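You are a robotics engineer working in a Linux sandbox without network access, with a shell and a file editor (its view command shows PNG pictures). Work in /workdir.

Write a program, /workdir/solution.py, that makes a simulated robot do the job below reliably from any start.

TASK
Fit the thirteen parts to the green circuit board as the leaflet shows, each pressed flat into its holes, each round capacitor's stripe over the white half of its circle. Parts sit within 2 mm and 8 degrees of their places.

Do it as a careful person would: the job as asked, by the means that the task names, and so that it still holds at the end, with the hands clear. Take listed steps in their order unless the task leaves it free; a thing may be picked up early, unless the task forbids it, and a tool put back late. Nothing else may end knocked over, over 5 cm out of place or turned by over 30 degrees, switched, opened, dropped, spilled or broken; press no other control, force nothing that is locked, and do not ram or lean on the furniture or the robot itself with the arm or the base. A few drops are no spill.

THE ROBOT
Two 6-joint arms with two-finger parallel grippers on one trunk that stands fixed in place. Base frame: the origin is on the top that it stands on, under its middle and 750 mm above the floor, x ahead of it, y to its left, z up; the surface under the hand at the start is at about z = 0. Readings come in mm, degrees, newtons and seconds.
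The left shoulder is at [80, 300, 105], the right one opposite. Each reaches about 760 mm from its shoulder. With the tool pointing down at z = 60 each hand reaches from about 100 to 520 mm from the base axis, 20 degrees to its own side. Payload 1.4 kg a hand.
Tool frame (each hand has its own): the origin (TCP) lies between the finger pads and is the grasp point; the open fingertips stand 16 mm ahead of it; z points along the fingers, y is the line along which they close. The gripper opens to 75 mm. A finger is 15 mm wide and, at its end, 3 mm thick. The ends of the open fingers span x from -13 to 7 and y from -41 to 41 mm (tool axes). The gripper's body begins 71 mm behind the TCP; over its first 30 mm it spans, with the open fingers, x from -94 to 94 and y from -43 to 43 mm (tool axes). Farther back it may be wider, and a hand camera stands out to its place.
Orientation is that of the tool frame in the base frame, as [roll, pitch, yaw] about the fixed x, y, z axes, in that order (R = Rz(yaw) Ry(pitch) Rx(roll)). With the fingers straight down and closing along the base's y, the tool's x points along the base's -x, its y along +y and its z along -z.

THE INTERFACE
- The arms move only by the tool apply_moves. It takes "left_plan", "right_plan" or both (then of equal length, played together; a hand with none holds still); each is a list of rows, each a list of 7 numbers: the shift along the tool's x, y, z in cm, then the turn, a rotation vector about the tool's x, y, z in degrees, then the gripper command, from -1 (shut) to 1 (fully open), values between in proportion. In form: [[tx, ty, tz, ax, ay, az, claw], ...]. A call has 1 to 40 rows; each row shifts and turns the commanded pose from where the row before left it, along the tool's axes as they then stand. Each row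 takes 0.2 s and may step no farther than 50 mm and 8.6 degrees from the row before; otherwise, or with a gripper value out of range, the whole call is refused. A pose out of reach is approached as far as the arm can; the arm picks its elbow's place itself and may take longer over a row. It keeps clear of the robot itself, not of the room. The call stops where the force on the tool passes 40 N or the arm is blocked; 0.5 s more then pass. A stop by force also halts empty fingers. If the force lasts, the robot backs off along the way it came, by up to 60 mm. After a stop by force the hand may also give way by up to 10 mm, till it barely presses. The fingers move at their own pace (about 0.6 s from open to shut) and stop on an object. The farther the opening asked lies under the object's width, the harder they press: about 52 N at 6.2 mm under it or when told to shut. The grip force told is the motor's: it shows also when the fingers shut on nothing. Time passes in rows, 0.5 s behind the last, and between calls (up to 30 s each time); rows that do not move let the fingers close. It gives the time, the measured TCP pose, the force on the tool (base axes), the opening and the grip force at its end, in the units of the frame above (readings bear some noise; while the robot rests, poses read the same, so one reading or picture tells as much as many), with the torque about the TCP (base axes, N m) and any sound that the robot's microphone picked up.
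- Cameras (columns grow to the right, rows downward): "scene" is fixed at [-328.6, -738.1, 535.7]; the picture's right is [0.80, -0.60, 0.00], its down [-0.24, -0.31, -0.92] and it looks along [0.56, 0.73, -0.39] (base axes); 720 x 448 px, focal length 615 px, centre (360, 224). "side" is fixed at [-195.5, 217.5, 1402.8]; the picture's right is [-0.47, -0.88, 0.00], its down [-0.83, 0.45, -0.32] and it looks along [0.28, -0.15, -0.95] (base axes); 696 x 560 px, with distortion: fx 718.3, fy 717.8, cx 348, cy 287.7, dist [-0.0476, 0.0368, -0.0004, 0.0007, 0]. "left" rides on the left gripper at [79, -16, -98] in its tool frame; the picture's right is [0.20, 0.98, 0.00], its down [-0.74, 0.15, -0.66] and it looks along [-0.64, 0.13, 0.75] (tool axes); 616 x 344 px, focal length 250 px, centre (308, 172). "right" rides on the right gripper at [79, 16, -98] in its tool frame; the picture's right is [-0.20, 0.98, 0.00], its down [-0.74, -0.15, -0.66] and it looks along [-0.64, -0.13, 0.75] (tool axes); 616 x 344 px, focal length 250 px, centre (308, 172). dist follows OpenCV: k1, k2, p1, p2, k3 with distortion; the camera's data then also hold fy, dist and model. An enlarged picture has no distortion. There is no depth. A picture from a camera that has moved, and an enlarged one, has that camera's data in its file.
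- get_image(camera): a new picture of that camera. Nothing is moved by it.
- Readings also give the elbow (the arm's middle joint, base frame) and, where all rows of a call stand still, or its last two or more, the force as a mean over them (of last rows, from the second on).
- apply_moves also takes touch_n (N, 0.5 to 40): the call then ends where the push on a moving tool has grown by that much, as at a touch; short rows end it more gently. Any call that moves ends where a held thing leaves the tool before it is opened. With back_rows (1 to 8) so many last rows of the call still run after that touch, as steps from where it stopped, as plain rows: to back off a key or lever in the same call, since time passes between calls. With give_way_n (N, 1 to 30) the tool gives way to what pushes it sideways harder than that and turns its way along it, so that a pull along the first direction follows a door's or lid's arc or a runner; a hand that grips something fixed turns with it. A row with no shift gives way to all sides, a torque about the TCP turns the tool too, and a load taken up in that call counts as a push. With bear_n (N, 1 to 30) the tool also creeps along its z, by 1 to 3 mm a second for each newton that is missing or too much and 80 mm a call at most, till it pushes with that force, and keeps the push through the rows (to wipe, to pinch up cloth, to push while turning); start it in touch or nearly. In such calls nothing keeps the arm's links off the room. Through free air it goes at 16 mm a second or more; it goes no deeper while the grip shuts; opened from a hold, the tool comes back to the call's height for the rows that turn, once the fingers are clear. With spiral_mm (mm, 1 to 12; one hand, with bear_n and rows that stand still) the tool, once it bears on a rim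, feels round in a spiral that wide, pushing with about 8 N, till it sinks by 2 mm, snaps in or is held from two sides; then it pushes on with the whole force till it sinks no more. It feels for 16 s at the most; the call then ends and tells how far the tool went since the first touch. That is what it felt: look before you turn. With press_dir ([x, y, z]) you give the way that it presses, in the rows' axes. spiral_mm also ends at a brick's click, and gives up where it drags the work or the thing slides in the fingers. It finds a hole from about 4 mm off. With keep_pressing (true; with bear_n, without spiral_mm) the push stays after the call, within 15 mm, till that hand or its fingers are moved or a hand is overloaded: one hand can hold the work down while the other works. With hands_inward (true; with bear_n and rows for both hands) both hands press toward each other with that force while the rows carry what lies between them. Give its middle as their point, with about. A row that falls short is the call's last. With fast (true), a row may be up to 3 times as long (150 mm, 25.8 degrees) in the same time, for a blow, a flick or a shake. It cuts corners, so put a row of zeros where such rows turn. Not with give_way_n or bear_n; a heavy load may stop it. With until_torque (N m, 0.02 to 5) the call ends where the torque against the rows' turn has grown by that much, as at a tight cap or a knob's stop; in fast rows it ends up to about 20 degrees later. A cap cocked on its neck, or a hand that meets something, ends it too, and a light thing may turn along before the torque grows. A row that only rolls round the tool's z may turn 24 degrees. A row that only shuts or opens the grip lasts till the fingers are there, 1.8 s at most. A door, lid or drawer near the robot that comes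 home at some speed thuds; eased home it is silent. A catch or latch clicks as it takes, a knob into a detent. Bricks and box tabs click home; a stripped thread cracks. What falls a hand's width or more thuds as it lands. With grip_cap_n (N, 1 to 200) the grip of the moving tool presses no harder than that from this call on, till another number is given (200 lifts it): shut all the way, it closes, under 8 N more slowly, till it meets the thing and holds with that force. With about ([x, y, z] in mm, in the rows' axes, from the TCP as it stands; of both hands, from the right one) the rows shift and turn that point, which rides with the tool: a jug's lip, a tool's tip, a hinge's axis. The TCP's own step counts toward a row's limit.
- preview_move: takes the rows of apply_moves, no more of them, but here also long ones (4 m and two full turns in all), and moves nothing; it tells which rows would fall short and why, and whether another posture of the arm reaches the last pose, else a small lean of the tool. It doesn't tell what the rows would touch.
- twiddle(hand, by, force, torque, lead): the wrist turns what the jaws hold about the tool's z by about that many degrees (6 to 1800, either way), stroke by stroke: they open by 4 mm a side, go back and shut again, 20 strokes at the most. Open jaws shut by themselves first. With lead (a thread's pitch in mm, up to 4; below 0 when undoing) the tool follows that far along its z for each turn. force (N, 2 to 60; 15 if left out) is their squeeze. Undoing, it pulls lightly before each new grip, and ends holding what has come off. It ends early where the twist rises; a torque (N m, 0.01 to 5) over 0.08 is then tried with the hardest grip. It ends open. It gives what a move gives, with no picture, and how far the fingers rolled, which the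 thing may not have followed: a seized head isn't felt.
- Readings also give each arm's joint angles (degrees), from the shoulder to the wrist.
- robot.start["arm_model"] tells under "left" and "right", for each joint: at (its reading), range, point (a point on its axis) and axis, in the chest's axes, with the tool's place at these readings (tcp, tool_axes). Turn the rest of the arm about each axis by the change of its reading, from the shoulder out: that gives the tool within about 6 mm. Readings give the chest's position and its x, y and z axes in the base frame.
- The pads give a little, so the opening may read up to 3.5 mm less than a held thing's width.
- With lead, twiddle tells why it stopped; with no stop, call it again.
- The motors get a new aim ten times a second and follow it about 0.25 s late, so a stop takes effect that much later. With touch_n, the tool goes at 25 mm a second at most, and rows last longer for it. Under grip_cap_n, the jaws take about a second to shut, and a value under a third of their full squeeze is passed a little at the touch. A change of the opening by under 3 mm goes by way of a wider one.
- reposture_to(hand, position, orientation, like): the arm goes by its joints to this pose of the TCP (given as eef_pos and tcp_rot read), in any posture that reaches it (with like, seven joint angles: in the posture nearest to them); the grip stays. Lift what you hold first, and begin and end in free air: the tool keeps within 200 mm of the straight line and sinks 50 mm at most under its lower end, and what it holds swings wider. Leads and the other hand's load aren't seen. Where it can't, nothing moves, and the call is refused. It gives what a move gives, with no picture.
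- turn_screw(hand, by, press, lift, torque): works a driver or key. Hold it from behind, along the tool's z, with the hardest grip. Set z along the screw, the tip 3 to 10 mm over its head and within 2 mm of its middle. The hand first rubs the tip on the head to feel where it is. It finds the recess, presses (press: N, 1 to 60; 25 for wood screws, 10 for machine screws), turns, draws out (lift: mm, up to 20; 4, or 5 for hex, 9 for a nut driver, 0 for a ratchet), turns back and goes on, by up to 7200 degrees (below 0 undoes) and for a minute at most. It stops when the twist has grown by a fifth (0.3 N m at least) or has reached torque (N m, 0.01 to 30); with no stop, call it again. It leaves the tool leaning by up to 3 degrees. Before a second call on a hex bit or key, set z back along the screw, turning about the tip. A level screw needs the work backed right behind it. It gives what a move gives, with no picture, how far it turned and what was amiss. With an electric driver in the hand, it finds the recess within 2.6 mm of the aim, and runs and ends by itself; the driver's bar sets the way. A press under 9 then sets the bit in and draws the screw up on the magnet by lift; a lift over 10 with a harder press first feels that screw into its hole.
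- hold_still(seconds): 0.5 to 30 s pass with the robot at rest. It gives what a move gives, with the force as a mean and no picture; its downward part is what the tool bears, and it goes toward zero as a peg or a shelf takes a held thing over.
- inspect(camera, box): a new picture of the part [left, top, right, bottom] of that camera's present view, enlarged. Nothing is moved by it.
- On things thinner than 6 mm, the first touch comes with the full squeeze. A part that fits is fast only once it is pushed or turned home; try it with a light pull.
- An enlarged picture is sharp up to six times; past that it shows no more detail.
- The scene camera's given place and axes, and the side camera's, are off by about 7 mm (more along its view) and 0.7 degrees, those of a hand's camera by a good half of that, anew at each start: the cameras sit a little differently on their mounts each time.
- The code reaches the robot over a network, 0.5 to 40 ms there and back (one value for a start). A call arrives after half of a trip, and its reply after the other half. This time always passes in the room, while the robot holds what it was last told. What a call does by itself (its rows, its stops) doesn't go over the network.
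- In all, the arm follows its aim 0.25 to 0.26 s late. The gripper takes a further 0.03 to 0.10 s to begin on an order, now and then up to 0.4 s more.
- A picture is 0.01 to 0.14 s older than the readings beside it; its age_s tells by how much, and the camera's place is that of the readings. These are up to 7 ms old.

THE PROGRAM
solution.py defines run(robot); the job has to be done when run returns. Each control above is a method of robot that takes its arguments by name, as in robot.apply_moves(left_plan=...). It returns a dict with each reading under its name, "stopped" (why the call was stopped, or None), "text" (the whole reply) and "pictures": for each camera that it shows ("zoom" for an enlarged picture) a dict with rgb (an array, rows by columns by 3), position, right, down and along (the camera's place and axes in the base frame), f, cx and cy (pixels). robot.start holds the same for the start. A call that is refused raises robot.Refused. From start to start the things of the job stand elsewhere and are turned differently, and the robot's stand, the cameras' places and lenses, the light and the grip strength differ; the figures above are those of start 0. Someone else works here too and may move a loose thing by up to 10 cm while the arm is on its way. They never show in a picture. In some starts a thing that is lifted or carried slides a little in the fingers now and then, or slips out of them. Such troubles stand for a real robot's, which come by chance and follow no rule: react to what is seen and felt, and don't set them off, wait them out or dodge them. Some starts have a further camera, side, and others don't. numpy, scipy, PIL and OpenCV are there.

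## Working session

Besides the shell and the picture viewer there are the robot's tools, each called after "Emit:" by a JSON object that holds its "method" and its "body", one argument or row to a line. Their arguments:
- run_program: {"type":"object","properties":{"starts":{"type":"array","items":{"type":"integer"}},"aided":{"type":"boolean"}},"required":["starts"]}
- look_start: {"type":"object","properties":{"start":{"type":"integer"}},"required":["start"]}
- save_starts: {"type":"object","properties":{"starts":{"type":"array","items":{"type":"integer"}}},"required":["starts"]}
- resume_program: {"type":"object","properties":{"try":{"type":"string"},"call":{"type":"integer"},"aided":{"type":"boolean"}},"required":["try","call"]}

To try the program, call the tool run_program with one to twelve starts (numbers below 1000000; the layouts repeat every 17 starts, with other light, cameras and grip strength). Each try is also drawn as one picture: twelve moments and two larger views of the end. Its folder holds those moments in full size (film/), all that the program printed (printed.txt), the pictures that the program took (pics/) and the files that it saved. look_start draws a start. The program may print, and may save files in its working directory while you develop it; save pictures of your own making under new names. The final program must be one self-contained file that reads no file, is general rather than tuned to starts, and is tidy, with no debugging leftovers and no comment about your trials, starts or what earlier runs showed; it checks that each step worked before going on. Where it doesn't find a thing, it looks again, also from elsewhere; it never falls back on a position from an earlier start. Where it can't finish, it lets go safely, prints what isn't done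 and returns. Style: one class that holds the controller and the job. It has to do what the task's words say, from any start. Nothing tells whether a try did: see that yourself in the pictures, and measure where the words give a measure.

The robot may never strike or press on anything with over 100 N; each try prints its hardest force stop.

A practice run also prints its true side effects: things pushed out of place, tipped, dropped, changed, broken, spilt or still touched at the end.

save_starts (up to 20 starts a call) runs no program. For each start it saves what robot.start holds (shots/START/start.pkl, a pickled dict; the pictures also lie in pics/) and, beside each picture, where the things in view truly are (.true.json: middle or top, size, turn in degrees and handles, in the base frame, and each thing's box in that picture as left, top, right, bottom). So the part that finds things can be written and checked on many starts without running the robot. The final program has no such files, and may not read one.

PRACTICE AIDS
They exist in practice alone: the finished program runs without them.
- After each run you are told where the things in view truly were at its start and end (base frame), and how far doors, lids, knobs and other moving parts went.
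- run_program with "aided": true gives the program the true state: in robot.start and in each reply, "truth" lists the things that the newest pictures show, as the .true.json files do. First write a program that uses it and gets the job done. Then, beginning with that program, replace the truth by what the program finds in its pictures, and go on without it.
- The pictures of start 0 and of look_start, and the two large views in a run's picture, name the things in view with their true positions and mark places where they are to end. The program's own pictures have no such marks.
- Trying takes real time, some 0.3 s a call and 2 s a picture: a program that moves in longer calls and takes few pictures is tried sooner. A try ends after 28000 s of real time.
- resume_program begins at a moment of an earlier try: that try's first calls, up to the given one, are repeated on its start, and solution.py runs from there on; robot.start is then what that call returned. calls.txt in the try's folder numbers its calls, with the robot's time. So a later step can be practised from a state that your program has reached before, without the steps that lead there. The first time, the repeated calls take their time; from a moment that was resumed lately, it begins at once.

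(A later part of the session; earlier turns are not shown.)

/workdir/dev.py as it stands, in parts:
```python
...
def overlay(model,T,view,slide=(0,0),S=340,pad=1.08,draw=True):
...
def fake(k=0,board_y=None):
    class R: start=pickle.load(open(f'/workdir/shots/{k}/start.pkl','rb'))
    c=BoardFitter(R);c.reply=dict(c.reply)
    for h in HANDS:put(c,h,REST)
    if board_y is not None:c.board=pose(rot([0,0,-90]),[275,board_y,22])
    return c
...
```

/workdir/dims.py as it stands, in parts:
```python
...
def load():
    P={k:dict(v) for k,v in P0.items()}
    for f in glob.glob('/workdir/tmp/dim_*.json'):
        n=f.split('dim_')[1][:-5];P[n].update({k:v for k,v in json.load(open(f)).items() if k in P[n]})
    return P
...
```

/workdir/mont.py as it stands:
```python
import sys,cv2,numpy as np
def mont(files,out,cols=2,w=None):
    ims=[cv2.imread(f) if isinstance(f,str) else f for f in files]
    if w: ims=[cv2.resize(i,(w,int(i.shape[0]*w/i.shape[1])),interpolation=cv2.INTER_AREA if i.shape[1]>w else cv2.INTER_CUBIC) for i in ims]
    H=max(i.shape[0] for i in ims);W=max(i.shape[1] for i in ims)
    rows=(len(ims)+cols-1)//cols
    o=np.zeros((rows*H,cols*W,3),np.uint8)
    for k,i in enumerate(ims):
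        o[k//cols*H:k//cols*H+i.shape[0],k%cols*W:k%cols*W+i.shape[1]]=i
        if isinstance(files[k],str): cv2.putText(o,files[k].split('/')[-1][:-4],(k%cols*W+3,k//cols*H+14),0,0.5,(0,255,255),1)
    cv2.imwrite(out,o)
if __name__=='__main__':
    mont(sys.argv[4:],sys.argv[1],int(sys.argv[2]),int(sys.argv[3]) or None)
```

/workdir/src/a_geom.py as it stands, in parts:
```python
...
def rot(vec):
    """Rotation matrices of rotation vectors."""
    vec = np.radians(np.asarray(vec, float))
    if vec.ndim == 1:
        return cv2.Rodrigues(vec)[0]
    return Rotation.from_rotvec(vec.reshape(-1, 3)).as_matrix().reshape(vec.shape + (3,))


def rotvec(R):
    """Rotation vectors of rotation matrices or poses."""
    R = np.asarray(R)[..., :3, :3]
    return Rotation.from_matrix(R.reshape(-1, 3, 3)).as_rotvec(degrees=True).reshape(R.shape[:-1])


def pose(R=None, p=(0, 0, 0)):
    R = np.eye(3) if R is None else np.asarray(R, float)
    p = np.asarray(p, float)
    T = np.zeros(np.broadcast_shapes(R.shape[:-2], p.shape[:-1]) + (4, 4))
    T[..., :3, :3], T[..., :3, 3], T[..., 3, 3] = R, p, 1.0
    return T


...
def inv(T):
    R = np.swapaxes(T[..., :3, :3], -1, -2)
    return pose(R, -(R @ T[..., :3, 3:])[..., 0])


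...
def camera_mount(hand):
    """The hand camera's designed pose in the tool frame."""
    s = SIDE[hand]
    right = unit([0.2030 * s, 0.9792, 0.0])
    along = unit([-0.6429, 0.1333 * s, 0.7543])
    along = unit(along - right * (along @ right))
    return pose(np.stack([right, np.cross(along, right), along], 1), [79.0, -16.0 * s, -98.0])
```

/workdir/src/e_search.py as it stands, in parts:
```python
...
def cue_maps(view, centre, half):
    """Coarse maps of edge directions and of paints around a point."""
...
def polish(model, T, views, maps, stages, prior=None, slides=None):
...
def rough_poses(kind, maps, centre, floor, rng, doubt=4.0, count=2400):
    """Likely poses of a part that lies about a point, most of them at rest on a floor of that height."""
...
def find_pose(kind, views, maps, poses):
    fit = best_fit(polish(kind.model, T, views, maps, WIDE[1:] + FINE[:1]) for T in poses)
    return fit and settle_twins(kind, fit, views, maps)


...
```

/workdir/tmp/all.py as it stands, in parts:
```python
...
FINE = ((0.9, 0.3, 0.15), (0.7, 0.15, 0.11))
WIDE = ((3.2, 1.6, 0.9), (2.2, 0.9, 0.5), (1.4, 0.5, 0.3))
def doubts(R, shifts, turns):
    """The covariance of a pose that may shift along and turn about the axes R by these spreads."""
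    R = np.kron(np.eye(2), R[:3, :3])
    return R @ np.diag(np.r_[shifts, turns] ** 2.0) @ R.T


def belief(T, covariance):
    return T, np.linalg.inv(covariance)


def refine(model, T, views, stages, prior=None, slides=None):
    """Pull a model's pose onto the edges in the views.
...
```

View /tmp/a.png

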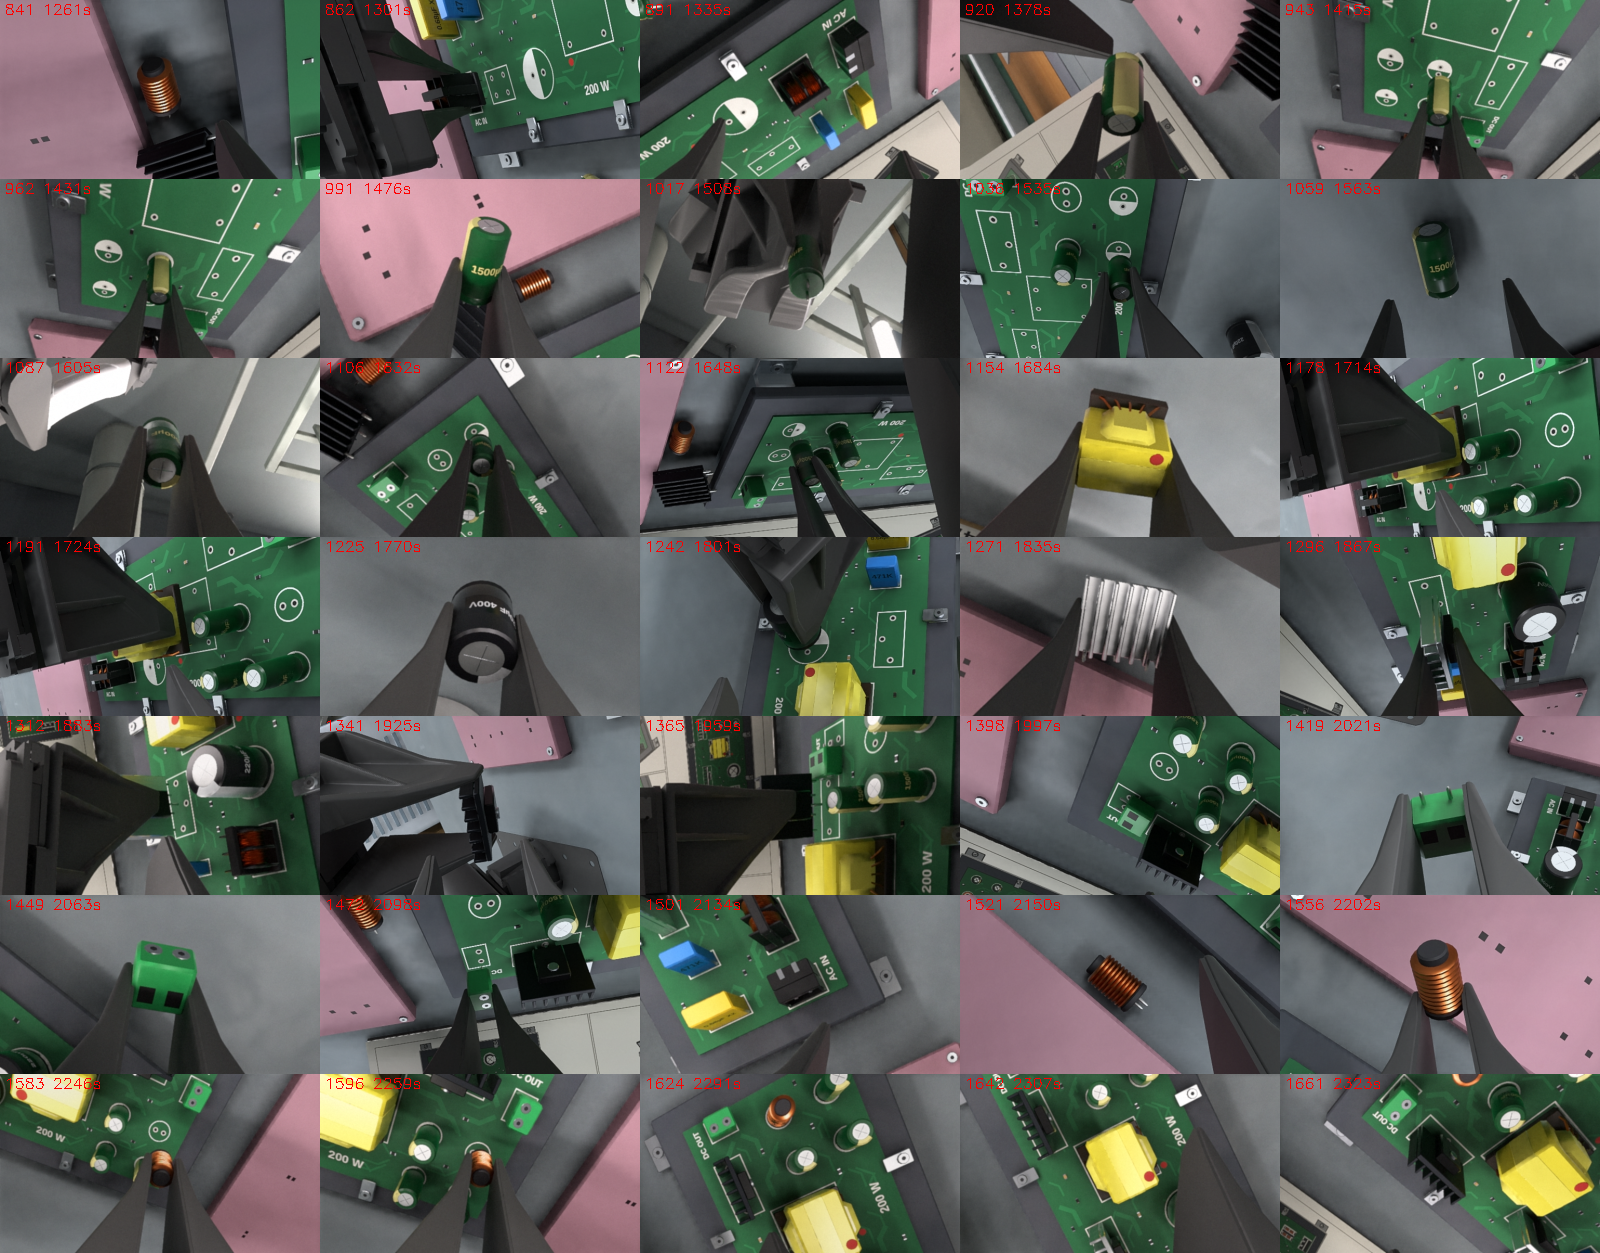

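```bash
cd /workdir
cat dev.py | head -60; cat x_dev.py; cat src/p_plan.py
```

```text
import glob,pickle,sys,os
_s=''.join(open(_f).read() for _f in sorted(glob.glob('/workdir/src/[a-z]_*.py')));open('/workdir/tmp/all.py','w').write(_s);exec(compile(_s,'/workdir/tmp/all.py','exec'))
np.set_printoptions(precision=2,suppress=True,linewidth=200)
from mont import mont
LONG=dict(trafo='transformer',small='small capacitor',large='large capacitor',silver='silver heat sink',black='black heat sink',film='film capacitor')
def mkview(p,C,doubt=1.5): return Record(rgb=p['rgb'],f=p['f'],centre=np.array([p['cx'],p['cy']])-.5,camera=C,doubt=doubt,screens=[],tones=None)
def overlay(model,T,view,slide=(0,0),S=340,pad=1.08,draw=True):
    ctr=carry(T,[model.middle])[0]+view.camera[:3,:2]@np.array(slide,float);C=view.camera;al=unit(ctr-C[:3,3]);r=unit(np.cross(al,UP+[.01,0,0]));R=np.stack([r,np.cross(al,r),al],1)
    f=S/2/(model.radius*pad)*np.linalg.norm(ctr-C[:3,3]);v=Record(camera=pose(R,C[:3,3]),f=f,centre=np.array([S/2-.5]*2))
    g=np.stack(np.meshgrid(np.arange(S),np.arange(S)),-1);rays=np.dstack([(g-v.centre)/f,np.ones((S,S))])@R.T
    im=sample(view.rgb,project(view,C[:3,3]+rays*100)[0]);im=(255*(im[:,:,::-1]/255.)**.7).astype(np.uint8).copy()
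    if draw:
        p,a,w=seen_edges(model,carry(inv(T),[C[:3,3]])[0]);p=carry(T,p)+C[:3,:2]@np.array(slide,float);ok=unscreened(view,p)
        for u,ww in zip(project(v,p[ok])[0],w[ok]): cv2.circle(im,tuple(np.round(u*16).astype(int).tolist()),11,(0,0,255) if ww>.45 else (255,0,255),-1,cv2.LINE_AA,4)
    return im

def fake(k=0,board_y=None):
    class R: start=pickle.load(open(f'/workdir/shots/{k}/start.pkl','rb'))
    c=BoardFitter(R);c.reply=dict(c.reply)
    for h in HANDS:put(c,h,REST)
    if board_y is not None:c.board=pose(rot([0,0,-90]),[275,board_y,22])
    return c
def put(c,h,q):
    T=forward(h,c.motor_joints(h,q));c.reply[h+'_eef_pos']=T[:3,3];c.reply[h+'_tcp_rot']=Rotation.from_matrix(T[:3,:3]).as_euler('xyz',degrees=True);c.aim[h]=T
import time, pickle, traceback, os, json, copy
np.set_printoptions(precision=2,suppress=True,linewidth=220)
TN={'black mains inlet':'inlet','yellow film capacitor':'film capacitor','blue varistor':'varistor','mains choke':'choke','large black capacitor':'large capacitor','yellow transformer':'transformer','green terminal block':'terminal','copper rod coil':'coil','small green capacitor':'small capacitor','silver heat sink':'silver heat sink','black heat sink':'black heat sink'}
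OPT=json.load(open('/workdir/opt.json')) if os.path.exists('/workdir/opt.json') else {}
OPT.update(OPT.get(os.getcwd().split('start')[-1],{}))
LOG=open('log.txt','w');os.makedirs('v',exist_ok=True)
MOVES=open('moves.pkl','wb')
def say(*a): print(*a,file=LOG,flush=True)
class Skip(Exception):pass
class Counter:
    def __init__(s,robot,n=0): s._r=robot;s.n=n;s.start=robot.start;s.Refused=robot.Refused
    def __getattr__(s,name):
        f=getattr(s._r,name)
        def g(**k):
            s.n+=1;r=f(**k)
            if r.get('stopped'):say('  !! call',s.n,name,'stopped:',r['stopped'],'|',r['text'][:260].replace('\n',' ; '))
            elif name in('apply_moves','reposture_to'):
                odd=[l for l in r['text'].split('\n') if l and 'allow a turn' not in l and 'so far' not in l and not l.startswith(('time_s','left_','right_','chest'))]
                if odd:say('  ?? call',s.n,odd)
                pass
            elif name=='preview_move' and 'every row' not in r['text']:say('  ?? preview',s.n,r['text'][:170].replace('\n',' ; '),'of',len(list(k.values())[0]))
            for key in r:
                if 'sound' in key or 'heard' in key:
                    if r[key]:say('  !! call',s.n,key,r[key])
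            return r
        return g
def slim(v):
    d={k:x for k,x in vars(v).items() if k not in('tones','rgb','screens')};d['jpg']=cv2.imencode('.jpg',v.rgb[:,:,::-1],[1,96])[1];d['screens']=list(v.screens);return d
_seating=seating
def seating(kind,seat,P,eye,unsure):
    r=_seating(kind,seat,P,eye,unsure);E=inv(seat)@P
    say('     seat: off',(carry(E,kind.tips)-kind.tips).mean(0),'turn',rotvec(E),'unsure',unsure,'deep' if r.deep else 'entered' if r.entered else 'out');return r
_settle_roll=settle_roll
def settle_roll(kind,fit,views,maps):
    r=_settle_roll(kind,fit,views,maps);pickle.dump(dict(views=[slim(v) for v in views],kind=kind.name,first=fit.pose,slides=fit.slides,fit=r and r.pose),open('v/ro%04d.pkl'%views[-1].n,'wb'))
    if r:say('     roll #%d'%views[-1].n,rotvec(inv(fit.pose)@r.pose),'sup %.2f col %.2f'%(r.support,r.colour),'slides',r.slides.ravel())
    return r
_follow_part=follow_part
def follow_part(kind,view,P,cov,search):
    f=_follow_part(kind,view,P,cov,search);d=slim(view);d.update(kind=kind.name,guess=P,cov=cov,search=search,fit=f and f.pose);pickle.dump(d,open('v/%04d.pkl'%view.n,'wb'))
    if f:
        m=[kind.model.middle];ch=np.r_[(carry(f.pose,m)-carry(P,m))[0]@view.tool[:3,:3],rotvec(f.pose@inv(P))@view.tool[:3,:3]]
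        say('     #%d fit'%view.n,ch,'sup %.2f col %.2f len %.0f swell %.1f'%(f.support,f.colour,f.length,f.swell))
    else:say('     #%d no fit'%view.n)
    return f
_pin_roll=pin_roll
def pin_roll(kind,view,P):
    r=_pin_roll(kind,view,P);say('     pin roll #%d'%view.n,'eye',unit(carry(inv(P),[view.camera[:3,3]])[0]),'%.1f w %.2f'%r);pickle.dump(dict(view=slim(view),kind=kind.name,P=P),open('v/pr%04d.pkl'%view.n,'wb'));return r
class Dev(BoardFitter):
    troubles=0;t0=0
    def look(s,*a,**k):
        v=super().look(*a,**k);v.n=s.robot.n;return v
    def follow(s,h,commands):
        q0=s.aimed_joints(h)
        try:super().follow(h,commands)
        finally:
            t=s.joints(h)-s.aimed_joints(h);pickle.dump(dict(n=s.robot.n,hand=h,q0=q0,commands=np.array(commands),q=s.joints(h),other=s.joints(OTHER[h]),text=s.reply['text'],width=s.opening(h),other_width=s.opening(OTHER[h])),MOVES);MOVES.flush()
            if np.abs(t).max()>2.5:say('  trail call',s.robot.n,h,t,'q',s.joints(h))
    def report(s,t): s.troubles+=1;say('  TROUBLE',type(t).__name__,t,'@',[f.name for f in traceback.extract_tb(t.__traceback__)][2:])
    def stamp(s,*a): say('[%d %.0fs cpu %.0f]'%(s.robot.n,s.reply['time_s'],time.process_time()),*a)
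    def save(s):
        d={k:v for k,v in vars(s).items() if k not in('robot','kinds','print_model','rimmed_model','stances','parts','held','reply','last')}
        d['parts']=[{**vars(p),'kind':p.kind.name} for p in s.parts];d['held']={h:next((i for i,p in enumerate(s.parts) if p is s.held[h]),None) for h in HANDS}
        d['reply']={k:v for k,v in s.reply.items() if k!='pictures'};d['n']=s.robot.n;d['start_pictures']=s.robot.start['pictures'] if 'left' in s.robot.start.get('pictures',{}) else None
        pickle.dump(d,open('v/ck%04d.pkl'%s.robot.n,'wb'))
    def fit_step(s,name,slot):
        if name not in OPT.get('only',[name]):return False
        s.stamp('=========',name);s.troubles=0;s.t0=s.reply['time_s']
        if s.reply['time_s']>OPT.get('limit',1e9):raise SystemExit('time')
        try:r=super().fit_step(name,slot)
        except Skip:r=False
        except Exception:say(traceback.format_exc());raise SystemExit('bug')
        s.stamp('done' if r else 'FAILED',name);return r
    def advance(s,part):
        if s.troubles>=OPT.get('troubles',99) or s.reply['time_s']-s.t0>OPT.get('step_limit',1e9):raise Skip()
        s.save();return super().advance(part)
    def plan_pick(s,part,P):
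        r=super().plan_pick(part,P)
        if r:say('   plan',r.hand,'cost %.1f'%r.cost,'at',carry(P,[part.kind.centre])[0].round(),'up',P[2,:3],'tip',carry(r.grasp,[[TIP_MIDDLE,0,TIP]])[0].round(1),'lean %.0f open %.0f'%(np.degrees(np.arccos(-(P@r.grasp)[2,2])),r.opening))
        return r
    def pick(s,part,plan): s.stamp('pick');return super().pick(part,plan)
    def take(s,part):
        if OPT.get('drag') and not getattr(s,'dragged',None)==s.t0:
            s.dragged=s.t0;p=s.plan_drag(part)
            if p:return s.drag(part,p)
        return super().take(part)
    def bring(s,h,part):
        if OPT.get('put') and not getattr(s,'putted',None)==s.t0:
            s.putted=s.t0;return s.put_down(h,part)
        return super().bring(h,part)
    def drag(s,part,p):
        s.stamp('drag',p.hand,'cost %.1f'%p.cost,'from',carry(part.pose,[part.kind.centre])[0].round(),'step',p.step.round(),'touch',p.touch.round(),'lean %.0f'%np.degrees(np.arccos(-p.start[2,2])));super().drag(part,p);say('    dragged to',carry(part.pose,[part.kind.centre])[0].round())
    def present(s,h,part):
        s.stamp('present',h);g=part.grip;super().present(h,part);say('    PRESENTED turn',rotvec(inv(g)@part.grip))
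    def hand_over(s,h,part,plan): s.stamp('hand_over',h,'cost %.1f'%plan.cost,'taken tip',carry(plan.taken,[[TIP_MIDDLE,0,TIP]])[0].round(1),'z',plan.taken[:3,2]);return super().hand_over(h,part,plan)
    def insert(s,h,part): s.stamp('insert',h,'tip',carry(inv(part.grip),[[TIP_MIDDLE,0,TIP]])[0].round(1),'z',part.grip[2,:3]);return super().insert(h,part)
    def put_down(s,h,part): s.stamp('put_down',h);return super().put_down(h,part)
    def dock(s,h,hover,T,*a):
        n=s.robot.n;s.docking=T
        try:super().dock(h,hover,T,*a)
        finally:s.docking=None
    docking=None
    def glide(s,h,T,*a):
        super().glide(h,T,*a)
        if s.docking is T:say('       land',untwist(inv(T)@s.tool(h)),'room %.0f'%s.clearance(h,s.true_joints(h)),'F',s.reply[h+'_wrist_force'])
    def grasp(s,h,part,P):
        try:super().grasp(h,part,P)
        finally:say('     grasp opening %.1f of %.1f force %.0f'%(s.opening(h),grasp_width(part.kind,inv(part.grip)),s.reply[h+'_gripper_force']))
    def line_up(s,h,part,site,doubt):
        n=s.robot.n;r=super().line_up(h,part,site,doubt);l=s.landing(h,part,site.seat,s.true_joints(h));say('    line_up calls',s.robot.n-n,'miss %.2f way %.1f'%(l.miss,l.way*l.sink),'bias',site.bias);return r
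    def regard_across(s,part,own,former):
        g=part.grip;m=[part.kind.model.middle]
        try:super().regard_across(part,own,former)
        except Trouble as t:say('     across failed',t);raise
        ray=unit(carry(own.tool@g,m)[0]-own.camera[:3,3]);d=(carry(own.tool@part.grip,m)-carry(own.tool@g,m))[0]
        say('     across depth %.2f side %.2f'%(d@ray,np.linalg.norm(d-ray*(d@ray))),'turn',rotvec(inv(g)@part.grip))
    def lookouts(s,h,part,seat):
        r=super().lookouts(h,part,seat);say('    lookouts',len(r[0]),np.sort(r[2])[::-1][:3]);return r
    def press(s,h,T,point,force):
        super().press(h,T,point,force);say('    press',force,'kin',(s.tool(h)-T)[:3,3],rotvec(s.tool(h)@inv(T)),'F',s.reply[h+'_wrist_force'])
    def tamp(s,part): s.stamp('tamp',part.kind.name);return super().tamp(part)
    def work_loose(s,h,T):
        t=s.reply['time_s'];stuck=distance(s.tool(h),T)<=12
        if stuck:s.stamp('work_loose')
        r=super().work_loose(h,T)
        if stuck:say('    worked loose',r,'in %.0f s'%(s.reply['time_s']-t),'moved',(s.tool(h)-T)[:3,3],'F',s.reply[h+'_wrist_force'])
        return r
    def strain(s,h,q,lead):
        super().strain(h,q,lead)
        if s.reply[h+'_wrist_force'][2]<-10:say('     strain lead',lead,'F',s.reply[h+'_wrist_force'])
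    def release(s,h,part,slot):
        if OPT.get('tamp'):part.fast=False
        return super().release(h,part,slot)
    def register(s,view,*a):
        c=view.camera;d=slim(view)
        try:r=super().register(view,*a)
        except Trouble:
            pickle.dump(dict(view=d,args=a,board=s.board,screens=s.screen(view).screens),open('v/bo%04d.pkl'%view.n,'wb'));raise
        d=untwist(inv(s.board)@view.camera@inv(c)@s.board)
        if np.abs(d).max()>1.0 or r.support<.6:say('     #%d board'%view.n,view.hand,d,'sup %.2f len %.0f dist %.0f'%(r.support,r.length,distance(c,s.board)))
        return r
    def two_views(s,*a,**k):
        s.last=super().two_views(*a,**k);return s.last
    def examine(s,spot,kinds,*a):
        kinds=list(kinds);f=super().examine(spot,kinds,*a);vs=s.last;del s.last
        if vs:pickle.dump(dict(views=[slim(v) for v in vs],spot=spot,floor=floor_heights(s.fixtures,spot),kinds=[k.name for k in kinds],fit=f and (f.kind.name,f.pose,f.slides)),open('v/ex%04d.pkl'%s.robot.n,'wb'))
        s.stamp('examine',np.round(spot),*((f.kind.name,carry(f.pose,[f.kind.model.middle])[0].round(),'up',f.pose[2,:3],'sup %.2f col %.2f score %.0f lead %.1f'%(f.support,f.colour,f.score,f.lead)) if f else ('nothing',len(vs))));return f
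    def scan(s,*a):
        vs=super().scan(*a);pickle.dump([slim(v) for v in vs],open('v/sc%04d.pkl'%s.robot.n,'wb'));s.stamp('scanned',len(vs));return vs
    def survey(s,around=None):
        if s.parts and around is None:
            s.troubles+=1
            if s.troubles>=OPT.get('troubles',99):raise Skip()
        s.stamp('survey',around);s.save();super().survey(around);s.stamp('surveyed, lacking',[k.name for k in s.lacking()],'oddments',len(s.oddments))
    def measure(s,part):
        s.stamp('measure');r=super().measure(part);vs=s.last;del s.last
        pickle.dump(dict(views=[slim(v) for v in vs],kind=part.kind.name,seat=s.board@part.seat,fit=r),open('v/me%04d.pkl'%s.robot.n,'wb'))
        say('   MEASURED',part.kind.name,None if r is None else untwist(r));return r
def run(robot):
    if OPT.get('resume'):
        d=pickle.load(open(OPT['resume'],'rb'));R=Counter(robot,d.pop('n'));R.start={**d['reply'],'pictures':d.pop('start_pictures')};c=Dev(R);vars(c).update(d)
        c.parts=[Record(**{**p,'kind':c.kinds[p['kind']]}) for p in d['parts']];c.held={h:None if i is None else c.parts[i] for h,i in d['held'].items()}
        if OPT.get('fresh'):c.reply=robot.start;c.aim={h:c.reading(h) for h in HANDS};c.calls={h:99 for h in HANDS}
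        say('resumed',d['reply']['time_s'],robot.start.get('time_s'))
        for name,u,v in STEPS:
            if not c.is_done(shift(u,v,0)):c.fit_step(name,shift(u,v,0));c.persist(c.empty_hands)
        return
    R=Counter(robot)
    if 'left' not in R.start.get('pictures',{}):R.start={**R.start,'pictures':{h:robot.get_image(camera=h)['pictures'][h] for h in HANDS}}
    c=Dev(R)
    try:c.work()
    except BaseException:say(traceback.format_exc())
    import resource;c.stamp('end','rss',resource.getrusage(resource.RUSAGE_SELF).ru_maxrss//1000)

    # ------------------------------------------------------------ choosing grasps

    def ill_fame(self, hand, T):
        """A cost for tool poses near those at which a hand has failed."""
        return sum(4 * ramp(distance(T, P), 25, 3) * ramp(angle_between(T, P), 40, 5) for by, P in self.failures if by == hand)

    def pose_cost(self, hand, part, T, widths, slack=0.0):
        """How awkward tool poses are for a hand that comes down to them with these openings, were all gaps wider by a slack."""
        (q, above), room = self.solve(hand, np.stack([T, shift(0, 0, 35) @ T]))
        blocks, other = self.blocks(part), self.body(OTHER[hand], REST)
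        terms = (lambda k: 4 * shortfall(slack + self.guard_room(hand, np.stack([q[k], above[k]])).min(0), 1, 16),
                 lambda k: 2 * shortfall(slack + self.room_around(self.shadow(hand, q[k]), blocks, other), 4, 20),
                 lambda k: 0.5 * shortfall(slack + skin_gaps(T[k], widths[k], blocks), 0.3, 1.2),
                 lambda k: 3 * shortfall(slack + skin_gaps(shift(0, 0, 4) @ T[k], widths[k], blocks), 0.8, 4.5),
                 lambda k: 8 * ramp(slack + skin_gaps(pose(None, 15 * way_up(T[k])) @ T[k], widths[k], blocks), 3.0, -0.5))
        cost = 2 * shortfall(room.min(0), 3, 14) + 5 * (1 + T[:, 2, 2]) + self.ill_fame(hand, T)
        for term in terms:
            k = np.flatnonzero(np.isfinite(cost))
            if len(k):
                cost[k] += term(k)
        return cost

    def pick_grasps(self, hand, part, P, lean=45):
        """The grasps by which a hand can take a part that lies at P, their costs and their openings."""
        G = grasps(part.kind, P, lean)
        G = G[(carry(P @ G, [[TIP_MIDDLE, 0, TIP]])[:, 0, 2] > 0) & (self.solve(hand, P @ G)[1] > 3)]
        cost = hold_cost(part.kind, G)
        G, cost = G[np.isfinite(cost)], cost[np.isfinite(cost)]
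        widths = grasp_width(part.kind, G)
        wide, narrow = (self.pose_cost(hand, part, P @ G, widths + extra) + extra_cost for extra, extra_cost in ((14, 0), (7, 1)))
        if lean < 60 and not np.isfinite(np.r_[wide, narrow]).any():
            return self.pick_grasps(hand, part, P, 62)
        return Record(poses=G, cost=cost + np.minimum(wide, narrow), openings=widths + np.where(wide <= narrow, 14, 7))

    def slot_costs(self, hand, part, G):
        """For each way round that a part may sit in its place, how awkward grasps are there."""
        lean = 4 * shortfall(-G[:, 2, 2], np.cos(np.radians(36)), np.cos(np.radians(12)))
        low = 3 * shortfall(carry(G, [[x, 0, TIP] for x in FINGER[0, 1:3]])[..., 2].min(1), 0.3, 5.0)
        return np.array([lean + low + self.pose_cost(hand, part, self.board @ part.slot @ way @ G, grasp_width(part.kind, G) + 5)
                         for way in part.kind.symmetries])

    def slot_grasps(self, hand, part):
        """A choice of the grasps with which a hand can fit a part, and their costs."""
        G = grasps(part.kind, np.eye(4), 31)
        G = G[(np.abs(G[:, 2, 1]) < 0.01) & (carry(G, [[TIP_MIDDLE, 0, TIP]])[:, 0, 2] > 3)]
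        cost = 1.5 * hold_cost(part.kind, G)
        G, cost = G[np.isfinite(cost)], cost[np.isfinite(cost)]
        cost += self.slot_costs(hand, part, G).min(0)
        k = np.argsort(cost)[:min(400, np.isfinite(cost).sum())]
        return G[k], cost[k]

    def pair_cost(self, giver, kind, given, taken):
        """How tight it is for the other hand to take a part by these grasps while the giver holds it by one."""
        D, cost = inv(given) @ taken, np.zeros(len(taken))
        own, widths = grasp_width(kind, given), grasp_width(kind, taken)
        for width in np.unique(widths):
            k, least = np.flatnonzero(widths == width), np.full(len(taken), np.inf)
            for open_own, open_other, back in ((0, 0, 0), (0, 12, 0), (12, 0, 0), (0, 12, 14), (12, 0, 14)):
                if len(k):
                    fingers, bodies = hand_gaps(giver, own + open_own, OTHER[giver], width + open_other, D[k] @ shift(0, 0, -back))
                    least[k] = np.minimum(least[k], np.minimum(fingers, bodies / 4))
                    k = k[least[k] > 0.8]
            cost[widths == width] = 5 * shortfall(least[widths == width], 0.8, 4.0)
        return cost

    def stance(self, hand, q):
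        return arm_balls(hand, self.arm[hand].foot, q, np.r_[finger_balls(40), hand_balls(hand)])

    def air_blocks(self):
        return self.fixed + self.walls + [block(np.eye(4), 2000, 2000, (0, 40))]

    def middle_stances(self, hand):
        """Free tool poses of a hand in the air between the arms, and their joint angles."""
        if hand not in self.stances:
            T = pose(Rotation.random(60000, random_state=0).as_matrix(), self.rng.uniform((170, -190, 80), (330, 190, 260), (60000, 3)))
            q, room = self.solve(hand, T)
            T, q = T[room > 8], q[room > 8]
            free = self.room_around(self.stance(hand, q), self.air_blocks(), self.body(OTHER[hand], REST)) > 22
            free &= guard_gap(q) > 25
            self.stances[hand] = T[free], q[free]
        return self.stances[hand]

    def meeting(self, giver, D):
        """The giver's joint angles at which the other hand best reaches the pose D in the giver's tool frame, or None."""
        taker = OTHER[giver]
        T, q = self.middle_stances(giver)
        other, room = self.solve(taker, T @ D)
        T, q, other, room = T[room > 8], q[room > 8], other[room > 8], room[room > 8]
        if not len(T):
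            return None
        room = np.minimum(room, self.solve(taker, T @ D @ shift(0, 0, -50))[1])
        one, two = self.stance(giver, q), self.stance(taker, other)
        apart = np.minimum(self.room_around(two, self.air_blocks(), one[:, :LINKS]), ball_gaps(one, two[:, :LINKS]) - 20)
        apart = np.minimum(apart, guard_gap(other) - 10)
        over_board = (np.abs(carry(inv(self.board), T[:, :3, 3])[:, :2]) < np.add(BOARD_HALF, 25)).all(1)
        cost = shortfall(room, 6, 22) + shortfall(apart, 6, 30) + T[:, 2, 3] / 150 + 0.3 * over_board
        cost += self.ill_fame(giver, T)
        return q[np.argmin(cost)] if np.isfinite(cost.min()) else None

    def plan_handover(self, giver, part, given, given_cost):
        """The best pair of one of the giver's grasps and a grasp with which the other hand can fit the part, or None."""
        taken, taken_cost = self.slot_grasps(OTHER[giver], part)
        if not (len(taken) and len(given)):
            return None
        costs, unpaired = taken_cost + given_cost[:, None], np.ones(len(given), bool)
        for _ in range(len(given) + 25):
            a, b = np.unravel_index(np.argmin(costs + 0.3 * unpaired[:, None]), costs.shape)
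            if not np.isfinite(costs[a, b]):
                break
            if unpaired[a]:
                costs[a] += self.pair_cost(giver, part.kind, given[a], taken)
                unpaired[a] = False
                continue
            joints = self.meeting(giver, inv(given[a]) @ taken[b])
            if joints is not None:
                return Record(cost=costs[a, b] + 2, given=a, taken=taken[b], joints=joints)
            costs[np.ix_(angle_between(given, given[a]) < 5, angle_between(taken, taken[b]) < 5)] = np.inf
        return None

    def plan_pick(self, part, P):
        """The best way to take a part that lies at P: to fit it at once, to hand it over, or only to move it."""
        options = {hand: self.pick_grasps(hand, part, P) for hand in HANDS}
        options = {hand: option for hand, option in options.items() if np.isfinite(option.cost).any()}
        plans = []

        def offer(hand, k, cost):
            plans.append(Record(cost=cost, hand=hand, grasp=options[hand].poses[k], opening=options[hand].openings[k]))

        for hand, option in options.items():
            k = np.argsort(option.cost)[:1500]
            direct = option.cost[k] + self.slot_costs(hand, part, option.poses[k]).min(0)
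            offer(hand, k[np.argmin(direct)], direct.min())
            offer(hand, k[0], option.cost[k[0]] + DETOUR)
        for hand, option in options.items():
            if min(plan.cost for plan in plans) > option.cost.min() + 3:
                k = varied(option.poses, option.cost, 70)
                handover = self.plan_handover(hand, part, option.poses[k], option.cost[k])
                if handover:
                    offer(hand, k[handover.given], handover.cost)
        return min(plans, key=lambda plan: plan.cost, default=None)

    def spot_cost(self, part, spots):
        """How awkward it would be to take a part from some spots on the bench."""
        around = [b for b in self.blocks(part) if b.pose[2, 3] + b.half[2] > 3]
        balls = np.c_[spots[:, :2], np.tile([8.0, 0.0], (len(spots), 1))][:, None]
        room = np.minimum(gaps(balls, around, 90.0), rod_gaps(np.abs(balls), GUARD_STAND) - 15) - part.kind.model.radius
        reach = np.hypot(spots[:, 0] - BASE_X, np.abs(spots[:, 1]) - BASE_Y)
        return 8 * ramp(room, 55, -10) ** 2 + 12 * ramp(reach, 380, 620) + 3 * ramp(reach, 190, 110) + 8 * ramp(spots[:, 0], 380, 530)

    def grasp_outlook(self, part, spots, spins):
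        """The cost that a plain grasp of a part is likely to have at some spots, once it has turned by roughly each of some angles."""
        yaws = np.arange(0, 180, 15)
        R = axis_rot(2, np.r_[yaws, yaws + 180])[:, None] @ TOOL_DOWN @ axis_rot(1, np.arange(-30, 31, 15))
        tips = np.c_[spots[:, :2], floor_heights(self.fixtures, spots) + 4.5]
        T = (pose(R, tips[:, None, None]) @ shift(-TIP_MIDDLE, 0, -TIP)).reshape(-1, 4, 4)
        costs = np.array([self.pose_cost(hand, part, T, np.full(len(T), part.kind.size[:2].max() + 8)) for hand in HANDS])
        costs = costs.reshape(2, len(spots), 2, len(yaws), -1).min((0, 2, 4)).clip(0, 16)
        closing = (part.pose @ grasps(part.kind, part.pose, 62))[:, :2, 1]
        fitting = np.unique(np.round(np.degrees(np.arctan2(-closing[:, 0], closing[:, 1])) / 15)).astype(int)
        turned = costs[:, (fitting + np.arange(len(yaws))[:, None]) % len(yaws)].min(-1, initial=16)
        odds = np.exp(3 * np.cos(np.radians(2 * (yaws[:, None] - spins)))) + 1.5
        return turned @ (odds / odds.sum(0))

    def shoves(self, part):
        """The steps by which a part is free to slide, where to push it for each, and how much worse off it would be after that.

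        On a short step it may be pushed off its middle, so that it turns.
        """
        points = carry(part.pose, np.r_[part.kind.body, part.kind.tips])
        centre, floor = carry(part.pose, [part.kind.centre])[0], max(points[:, 2].min(), 0)
        points[:, 2] = np.maximum(points[:, 2], floor + 4)
        steps = (self.board[:3, :3] @ axis_rot(2, np.arange(0, 360, 10)))[:, None, :, 0] * np.arange(0, 91, 10)[:, None]
        free = gaps(as_balls(points + steps[:, :, None]), [b for b in self.blocks(part) if b.pose[2, 3] + b.half[2] > floor + 4])
        is_open = np.logical_and.accumulate((free >= np.clip(free[0, 0] - 1.5, -2.5, 2.0)) | (np.arange(10) == 0), axis=1)
        is_open &= (steps[..., 0] >= min(0, -5 - centre[0])) & (steps[..., 0] <= max(0, 400 - centre[0]))
        steps, sides = steps[is_open & np.isin(np.arange(10), (2, 3, 4, 6, 9))], np.array([0, -1, 1])
        spots, lengths = centre + np.r_[[np.zeros(3)], steps], np.linalg.norm(steps, axis=1)[:, None]
        costs = self.grasp_outlook(part, spots, 35 * sides) + 0.7 * self.spot_cost(part, spots)[:, None]
        costs = costs[1:] - costs[0, 0] + lengths / 60 + np.where(sides, np.where(lengths < 35, 1, np.inf), 0)
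        right, backs = np.cross(unit(steps), UP), np.arange(-15, 35.0)
        offsets = right[:, None] * (sides * ((carry(part.pose, part.kind.body) - centre) @ right.T).max(0)[:, None] * 0.7)[..., None]
        lines = centre + offsets[:, :, None] - unit(steps)[:, None, None] * backs[:, None]
        reach = np.where(gaps(as_balls(lines)[..., None, :], [part_block(part.kind, part.pose, PIN_LENGTH)]) < 1, backs, 0).max(-1)
        touches = centre + offsets - unit(steps)[:, None] * reach[..., None]
        return np.repeat(steps, len(sides), axis=0), touches.reshape(-1, 3), costs.ravel()

    def shove_poses(self, part, steps, touches, styles):
        """Where shut fingertips begin and end shoves in some styles: a gap to the part, a height, a lean (x and y) and a yaw."""
        heights, (gap, height, *_, yaw) = carry(part.pose, part.kind.body)[:, 2], styles.T
        tips = touches - unit(steps) * gap[:, None]
        tips[:, 2] = np.maximum(floor_heights(self.fixtures, tips), heights.min()) + height
        T = pose(rot(np.c_[styles[:, 2:4], 0 * yaw]) @ axis_rot(2, yaw) @ TOOL_DOWN, tips) @ shift(-TIP_MIDDLE, 0, -TIP)
        return T, pose(None, steps + unit(steps) * (gap - 2)[:, None]) @ T, tips[:, 2] < heights.max() - 2.5

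    def plan_shove(self, hand, part, steps, touches, costs, count=1500):
        """The best way for a hand to shove a part by one of some steps, or None. Tries that nearly fit are varied until they do."""
        low, high = np.array([(4, 2.5, -45, -45, -360), (26, 7, 45, 45, 360)])
        picks, styles = self.rng.integers(len(steps), size=count), self.rng.uniform(low, high, (count, 5))
        for slack in (14, 9, 5, 2, 0, 0):
            starts, ends, low_enough = self.shove_poses(part, steps[picks], touches[picks], styles)
            cost = np.where(low_enough, costs[picks] + styles[:, 0] / 12, np.inf)
            cost += shortfall(slack + skin_gaps(starts, 0, [part_block(part.kind, part.pose, PIN_LENGTH)]), 2.0, 3.5)
            for T in (starts, ends):
                k = np.flatnonzero(np.isfinite(cost))
                if len(k):
                    cost[k] += self.pose_cost(hand, part, T[k], 0.0 * k, slack) / 3
            if not np.isfinite(cost).any():
                return None
            k, odds = np.argmin(cost), np.exp((cost.min() - cost) / 3)
            plan = Record(cost=cost[k], hand=hand, start=starts[k], end=ends[k], step=steps[picks[k]], touch=touches[picks[k]])
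            kept = self.rng.choice(count, count, p=odds / odds.sum())
            jitter = self.rng.normal(size=(count, 5)) * (2, 1, 4, 4, 6) * self.rng.uniform(0, 1 + slack / 8, (count, 1))
            picks, styles = picks[kept], np.clip(styles[kept] + jitter, low, high)
        return plan

    def plan_drag(self, part):
        """The best way to shove a part to a better spot, or failing that to one that is little worse; or None."""
        steps, touches, costs = self.shoves(part)
        plans = []
        for most in (-5, -2, -2, 0, 2, 5):
            k = np.flatnonzero(costs < most)
            if len(k) and min((plan.cost for plan in plans), default=np.inf) > 2 * most + 4:
                plans += filter(None, [self.plan_shove(hand, part, steps[k], touches[k], costs[k]) for hand in HANDS])
        return min(plans, key=lambda plan: plan.cost, default=None)
```

```bash
cd /workdir; export OMP_NUM_THREADS=1; cat > t_282.py <<'E'
from dev import *
import json
c=fake();k=c.kinds['black heat sink']
def view(n,hand,run='runs/043_start282'):
    j=json.load(open(f'{run}/pics/{n}_zoom.json'));rgb=cv2.imread(f'{run}/pics/{n}_zoom.png')[:,:,::-1].copy()
    cam=pose(rot(rotvec(np.stack([j[a] for a in('right','down','along')],1))),j['position'])
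    v=Record(rgb=rgb,f=j['f'],centre=np.array([j['cx'],j['cy']])-.5,tones=None,hand=hand,white=np.ones(3),doubt=3.0,camera=cam,screens=[],balls=np.zeros((0,4)));v.tool=cam@inv(camera_mount(hand));return v
if __name__=='__main__':
    ims=[]
    for n in (228,231):
        v=view(n,'left')
        ray=v.camera[:3,2];ctr=v.camera[:3,3]+ray*(10-v.camera[2,3])/ray[2];print(n,ctr,v.camera[:3,3],v.rgb.shape,v.f)
        v.doubt=1e-3
        maps=[cue_maps(v,ctr,45)]
        poses,sc=rough_poses(k,maps,ctr,0,c.rng,6,4000)
        fit=find_pose(k,[v],maps,poses)
        print('fit',fit.support,fit.colour,fit.score,fit.lead,fit.pose[2,:3],fit.pose[:3,2])
        row=[overlay(k.model,fit.pose,v,draw=False,S=380)]
        for T in fit.pose@k.twins:
            f=polish(k.model,T,[v],maps,WIDE[2:]+FINE[:1],slides=fit.slides)
            g=refine(k.legs,f.pose,[v],((1.2,.6,.3),(1,.3,.15)),belief(f.pose,doubts(f.pose,(.3,.3,.3),(1,1,1))))
            print('  twin %.2f %.2f ev %.1f score %.1f len %.0f'%(f.support,f.colour,f.evidence,f.score,f.length),'legs',g and (round(g.support,2),round(g.length,1)))
            row.append(overlay(k.model,f.pose,v,S=380))
        ims.append(np.hstack(row[:4]))
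    cv2.imwrite('/tmp/a.png',np.vstack(ims))
E
python3 t_282.py
```

```text
228 [301.43 210.89  10.  ] [341.8 149.9 230.4] (344, 616, 3) 817.0
fit 0.993647001120628 0.0 8.723192155185687 5.235588221689394 [-0.16  0.98  0.06] [-1.    0.04  0.06]
  twin 0.99 0.00 ev 9.3 score 9.3 len 15 legs None
  twin 0.90 0.00 ev 9.2 score 9.2 len 17 legs None
  twin 0.98 0.00 ev 11.9 score 11.9 len 19 legs None
  twin 0.91 0.00 ev 9.6 score 9.6 len 17 legs None
231 [536.37 142.4   10.  ] [276.7  22.9 155.8] (344, 616, 3) 715.6
fit 0.5700380932351723 -0.9017106559165176 6.183562870695553 7.580185344173996 [ 0.97  0.23 -0.04] [-0.94 -0.34 -0.04]
  twin 0.57 -0.90 ev 13.4 score 6.6 len 64 legs None
  twin 0.19 -0.86 ev -12.9 score -22.5 len 75 legs None
  twin 0.49 -0.89 ev 12.1 score 5.2 len 93 legs None
  twin 0.15 -0.93 ev -11.4 score -21.0 len 55 legs None
```

View /tmp/a.png

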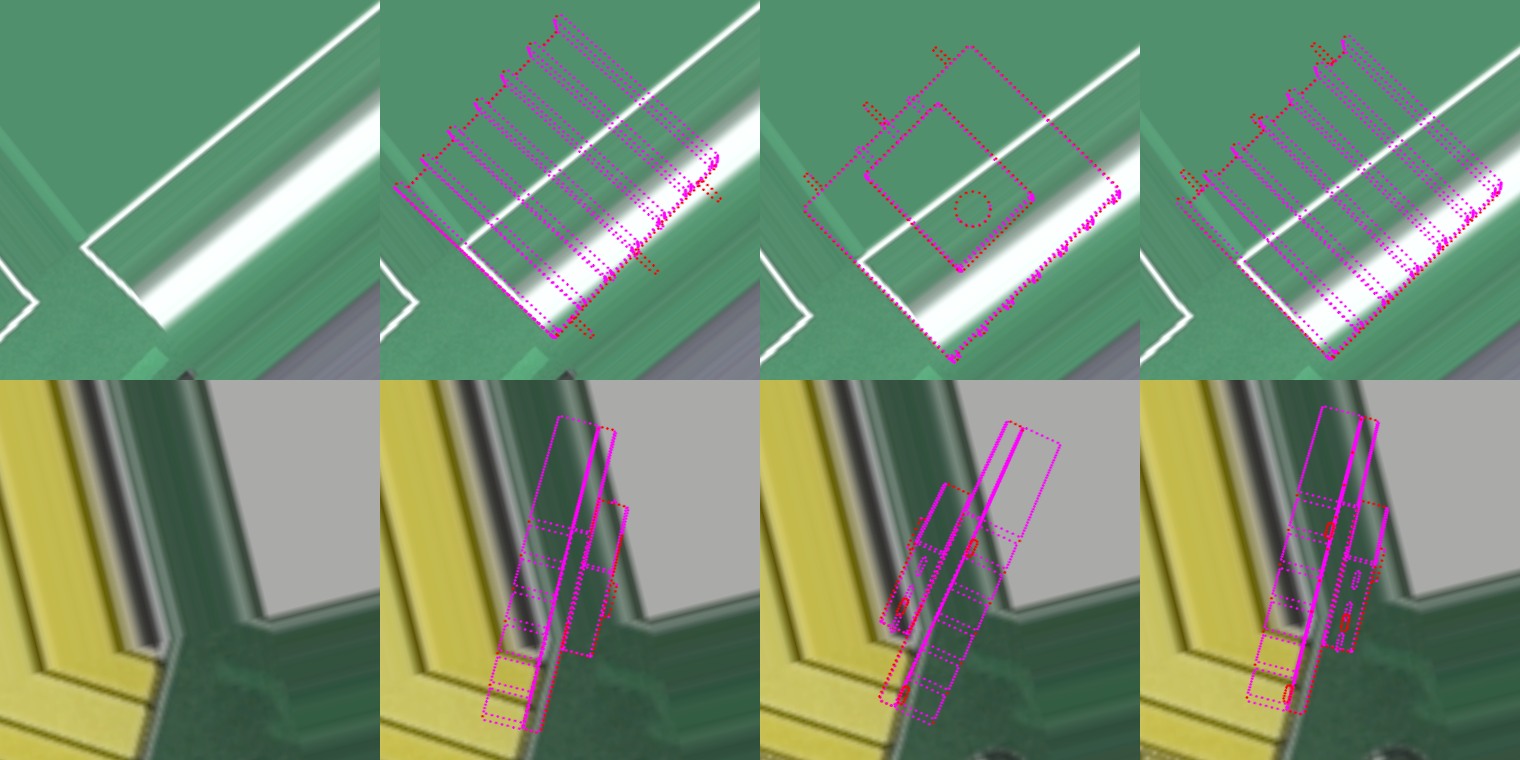

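```bash
cd /workdir; export OMP_NUM_THREADS=1; sed -i 's/ray=v.camera\[:3,2\];/ray=v.camera[:3,:3]@np.r_[(np.array([308,172])-v.centre)\/v.f,1];/' t_282.py; python3 t_282.py
```

```text
228 [355.17 134.41  10.  ] [341.8 149.9 230.4] (344, 616, 3) 817.0
fit 0.610196149975141 0.9089711767187817 227.36798563929938 9.583316623961025 [-0.    1.   -0.01] [-0.64  0.77 -0.01]
  twin 0.60 0.91 ev 99.0 score 223.3 len 413 legs None
  twin 0.43 0.92 ev 28.7 score 159.7 len 397 legs None
  twin 0.57 0.93 ev 89.5 score 216.9 len 422 legs (np.float64(0.84), np.float64(7.2))
  twin 0.43 0.90 ev 26.5 score 154.8 len 401 legs None
231 [371.62 141.77  10.  ] [276.7  22.9 155.8] (344, 616, 3) 715.6
fit 0.6218984537617657 0.8231738344955407 186.69056677365927 17.32558578130977 [ 0.04  1.   -0.01] [ 0.66 -0.75 -0.01]
  twin 0.61 0.84 ev 79.7 score 184.6 len 319 legs None
  twin 0.25 0.78 ev -45.0 score 49.2 len 400 legs (np.float64(0.0), np.float64(14.4))
  twin 0.55 0.82 ev 66.1 score 166.6 len 340 legs (np.float64(0.0), np.float64(14.4))
  twin 0.25 0.74 ev -44.8 score 46.1 len 390 legs None
```

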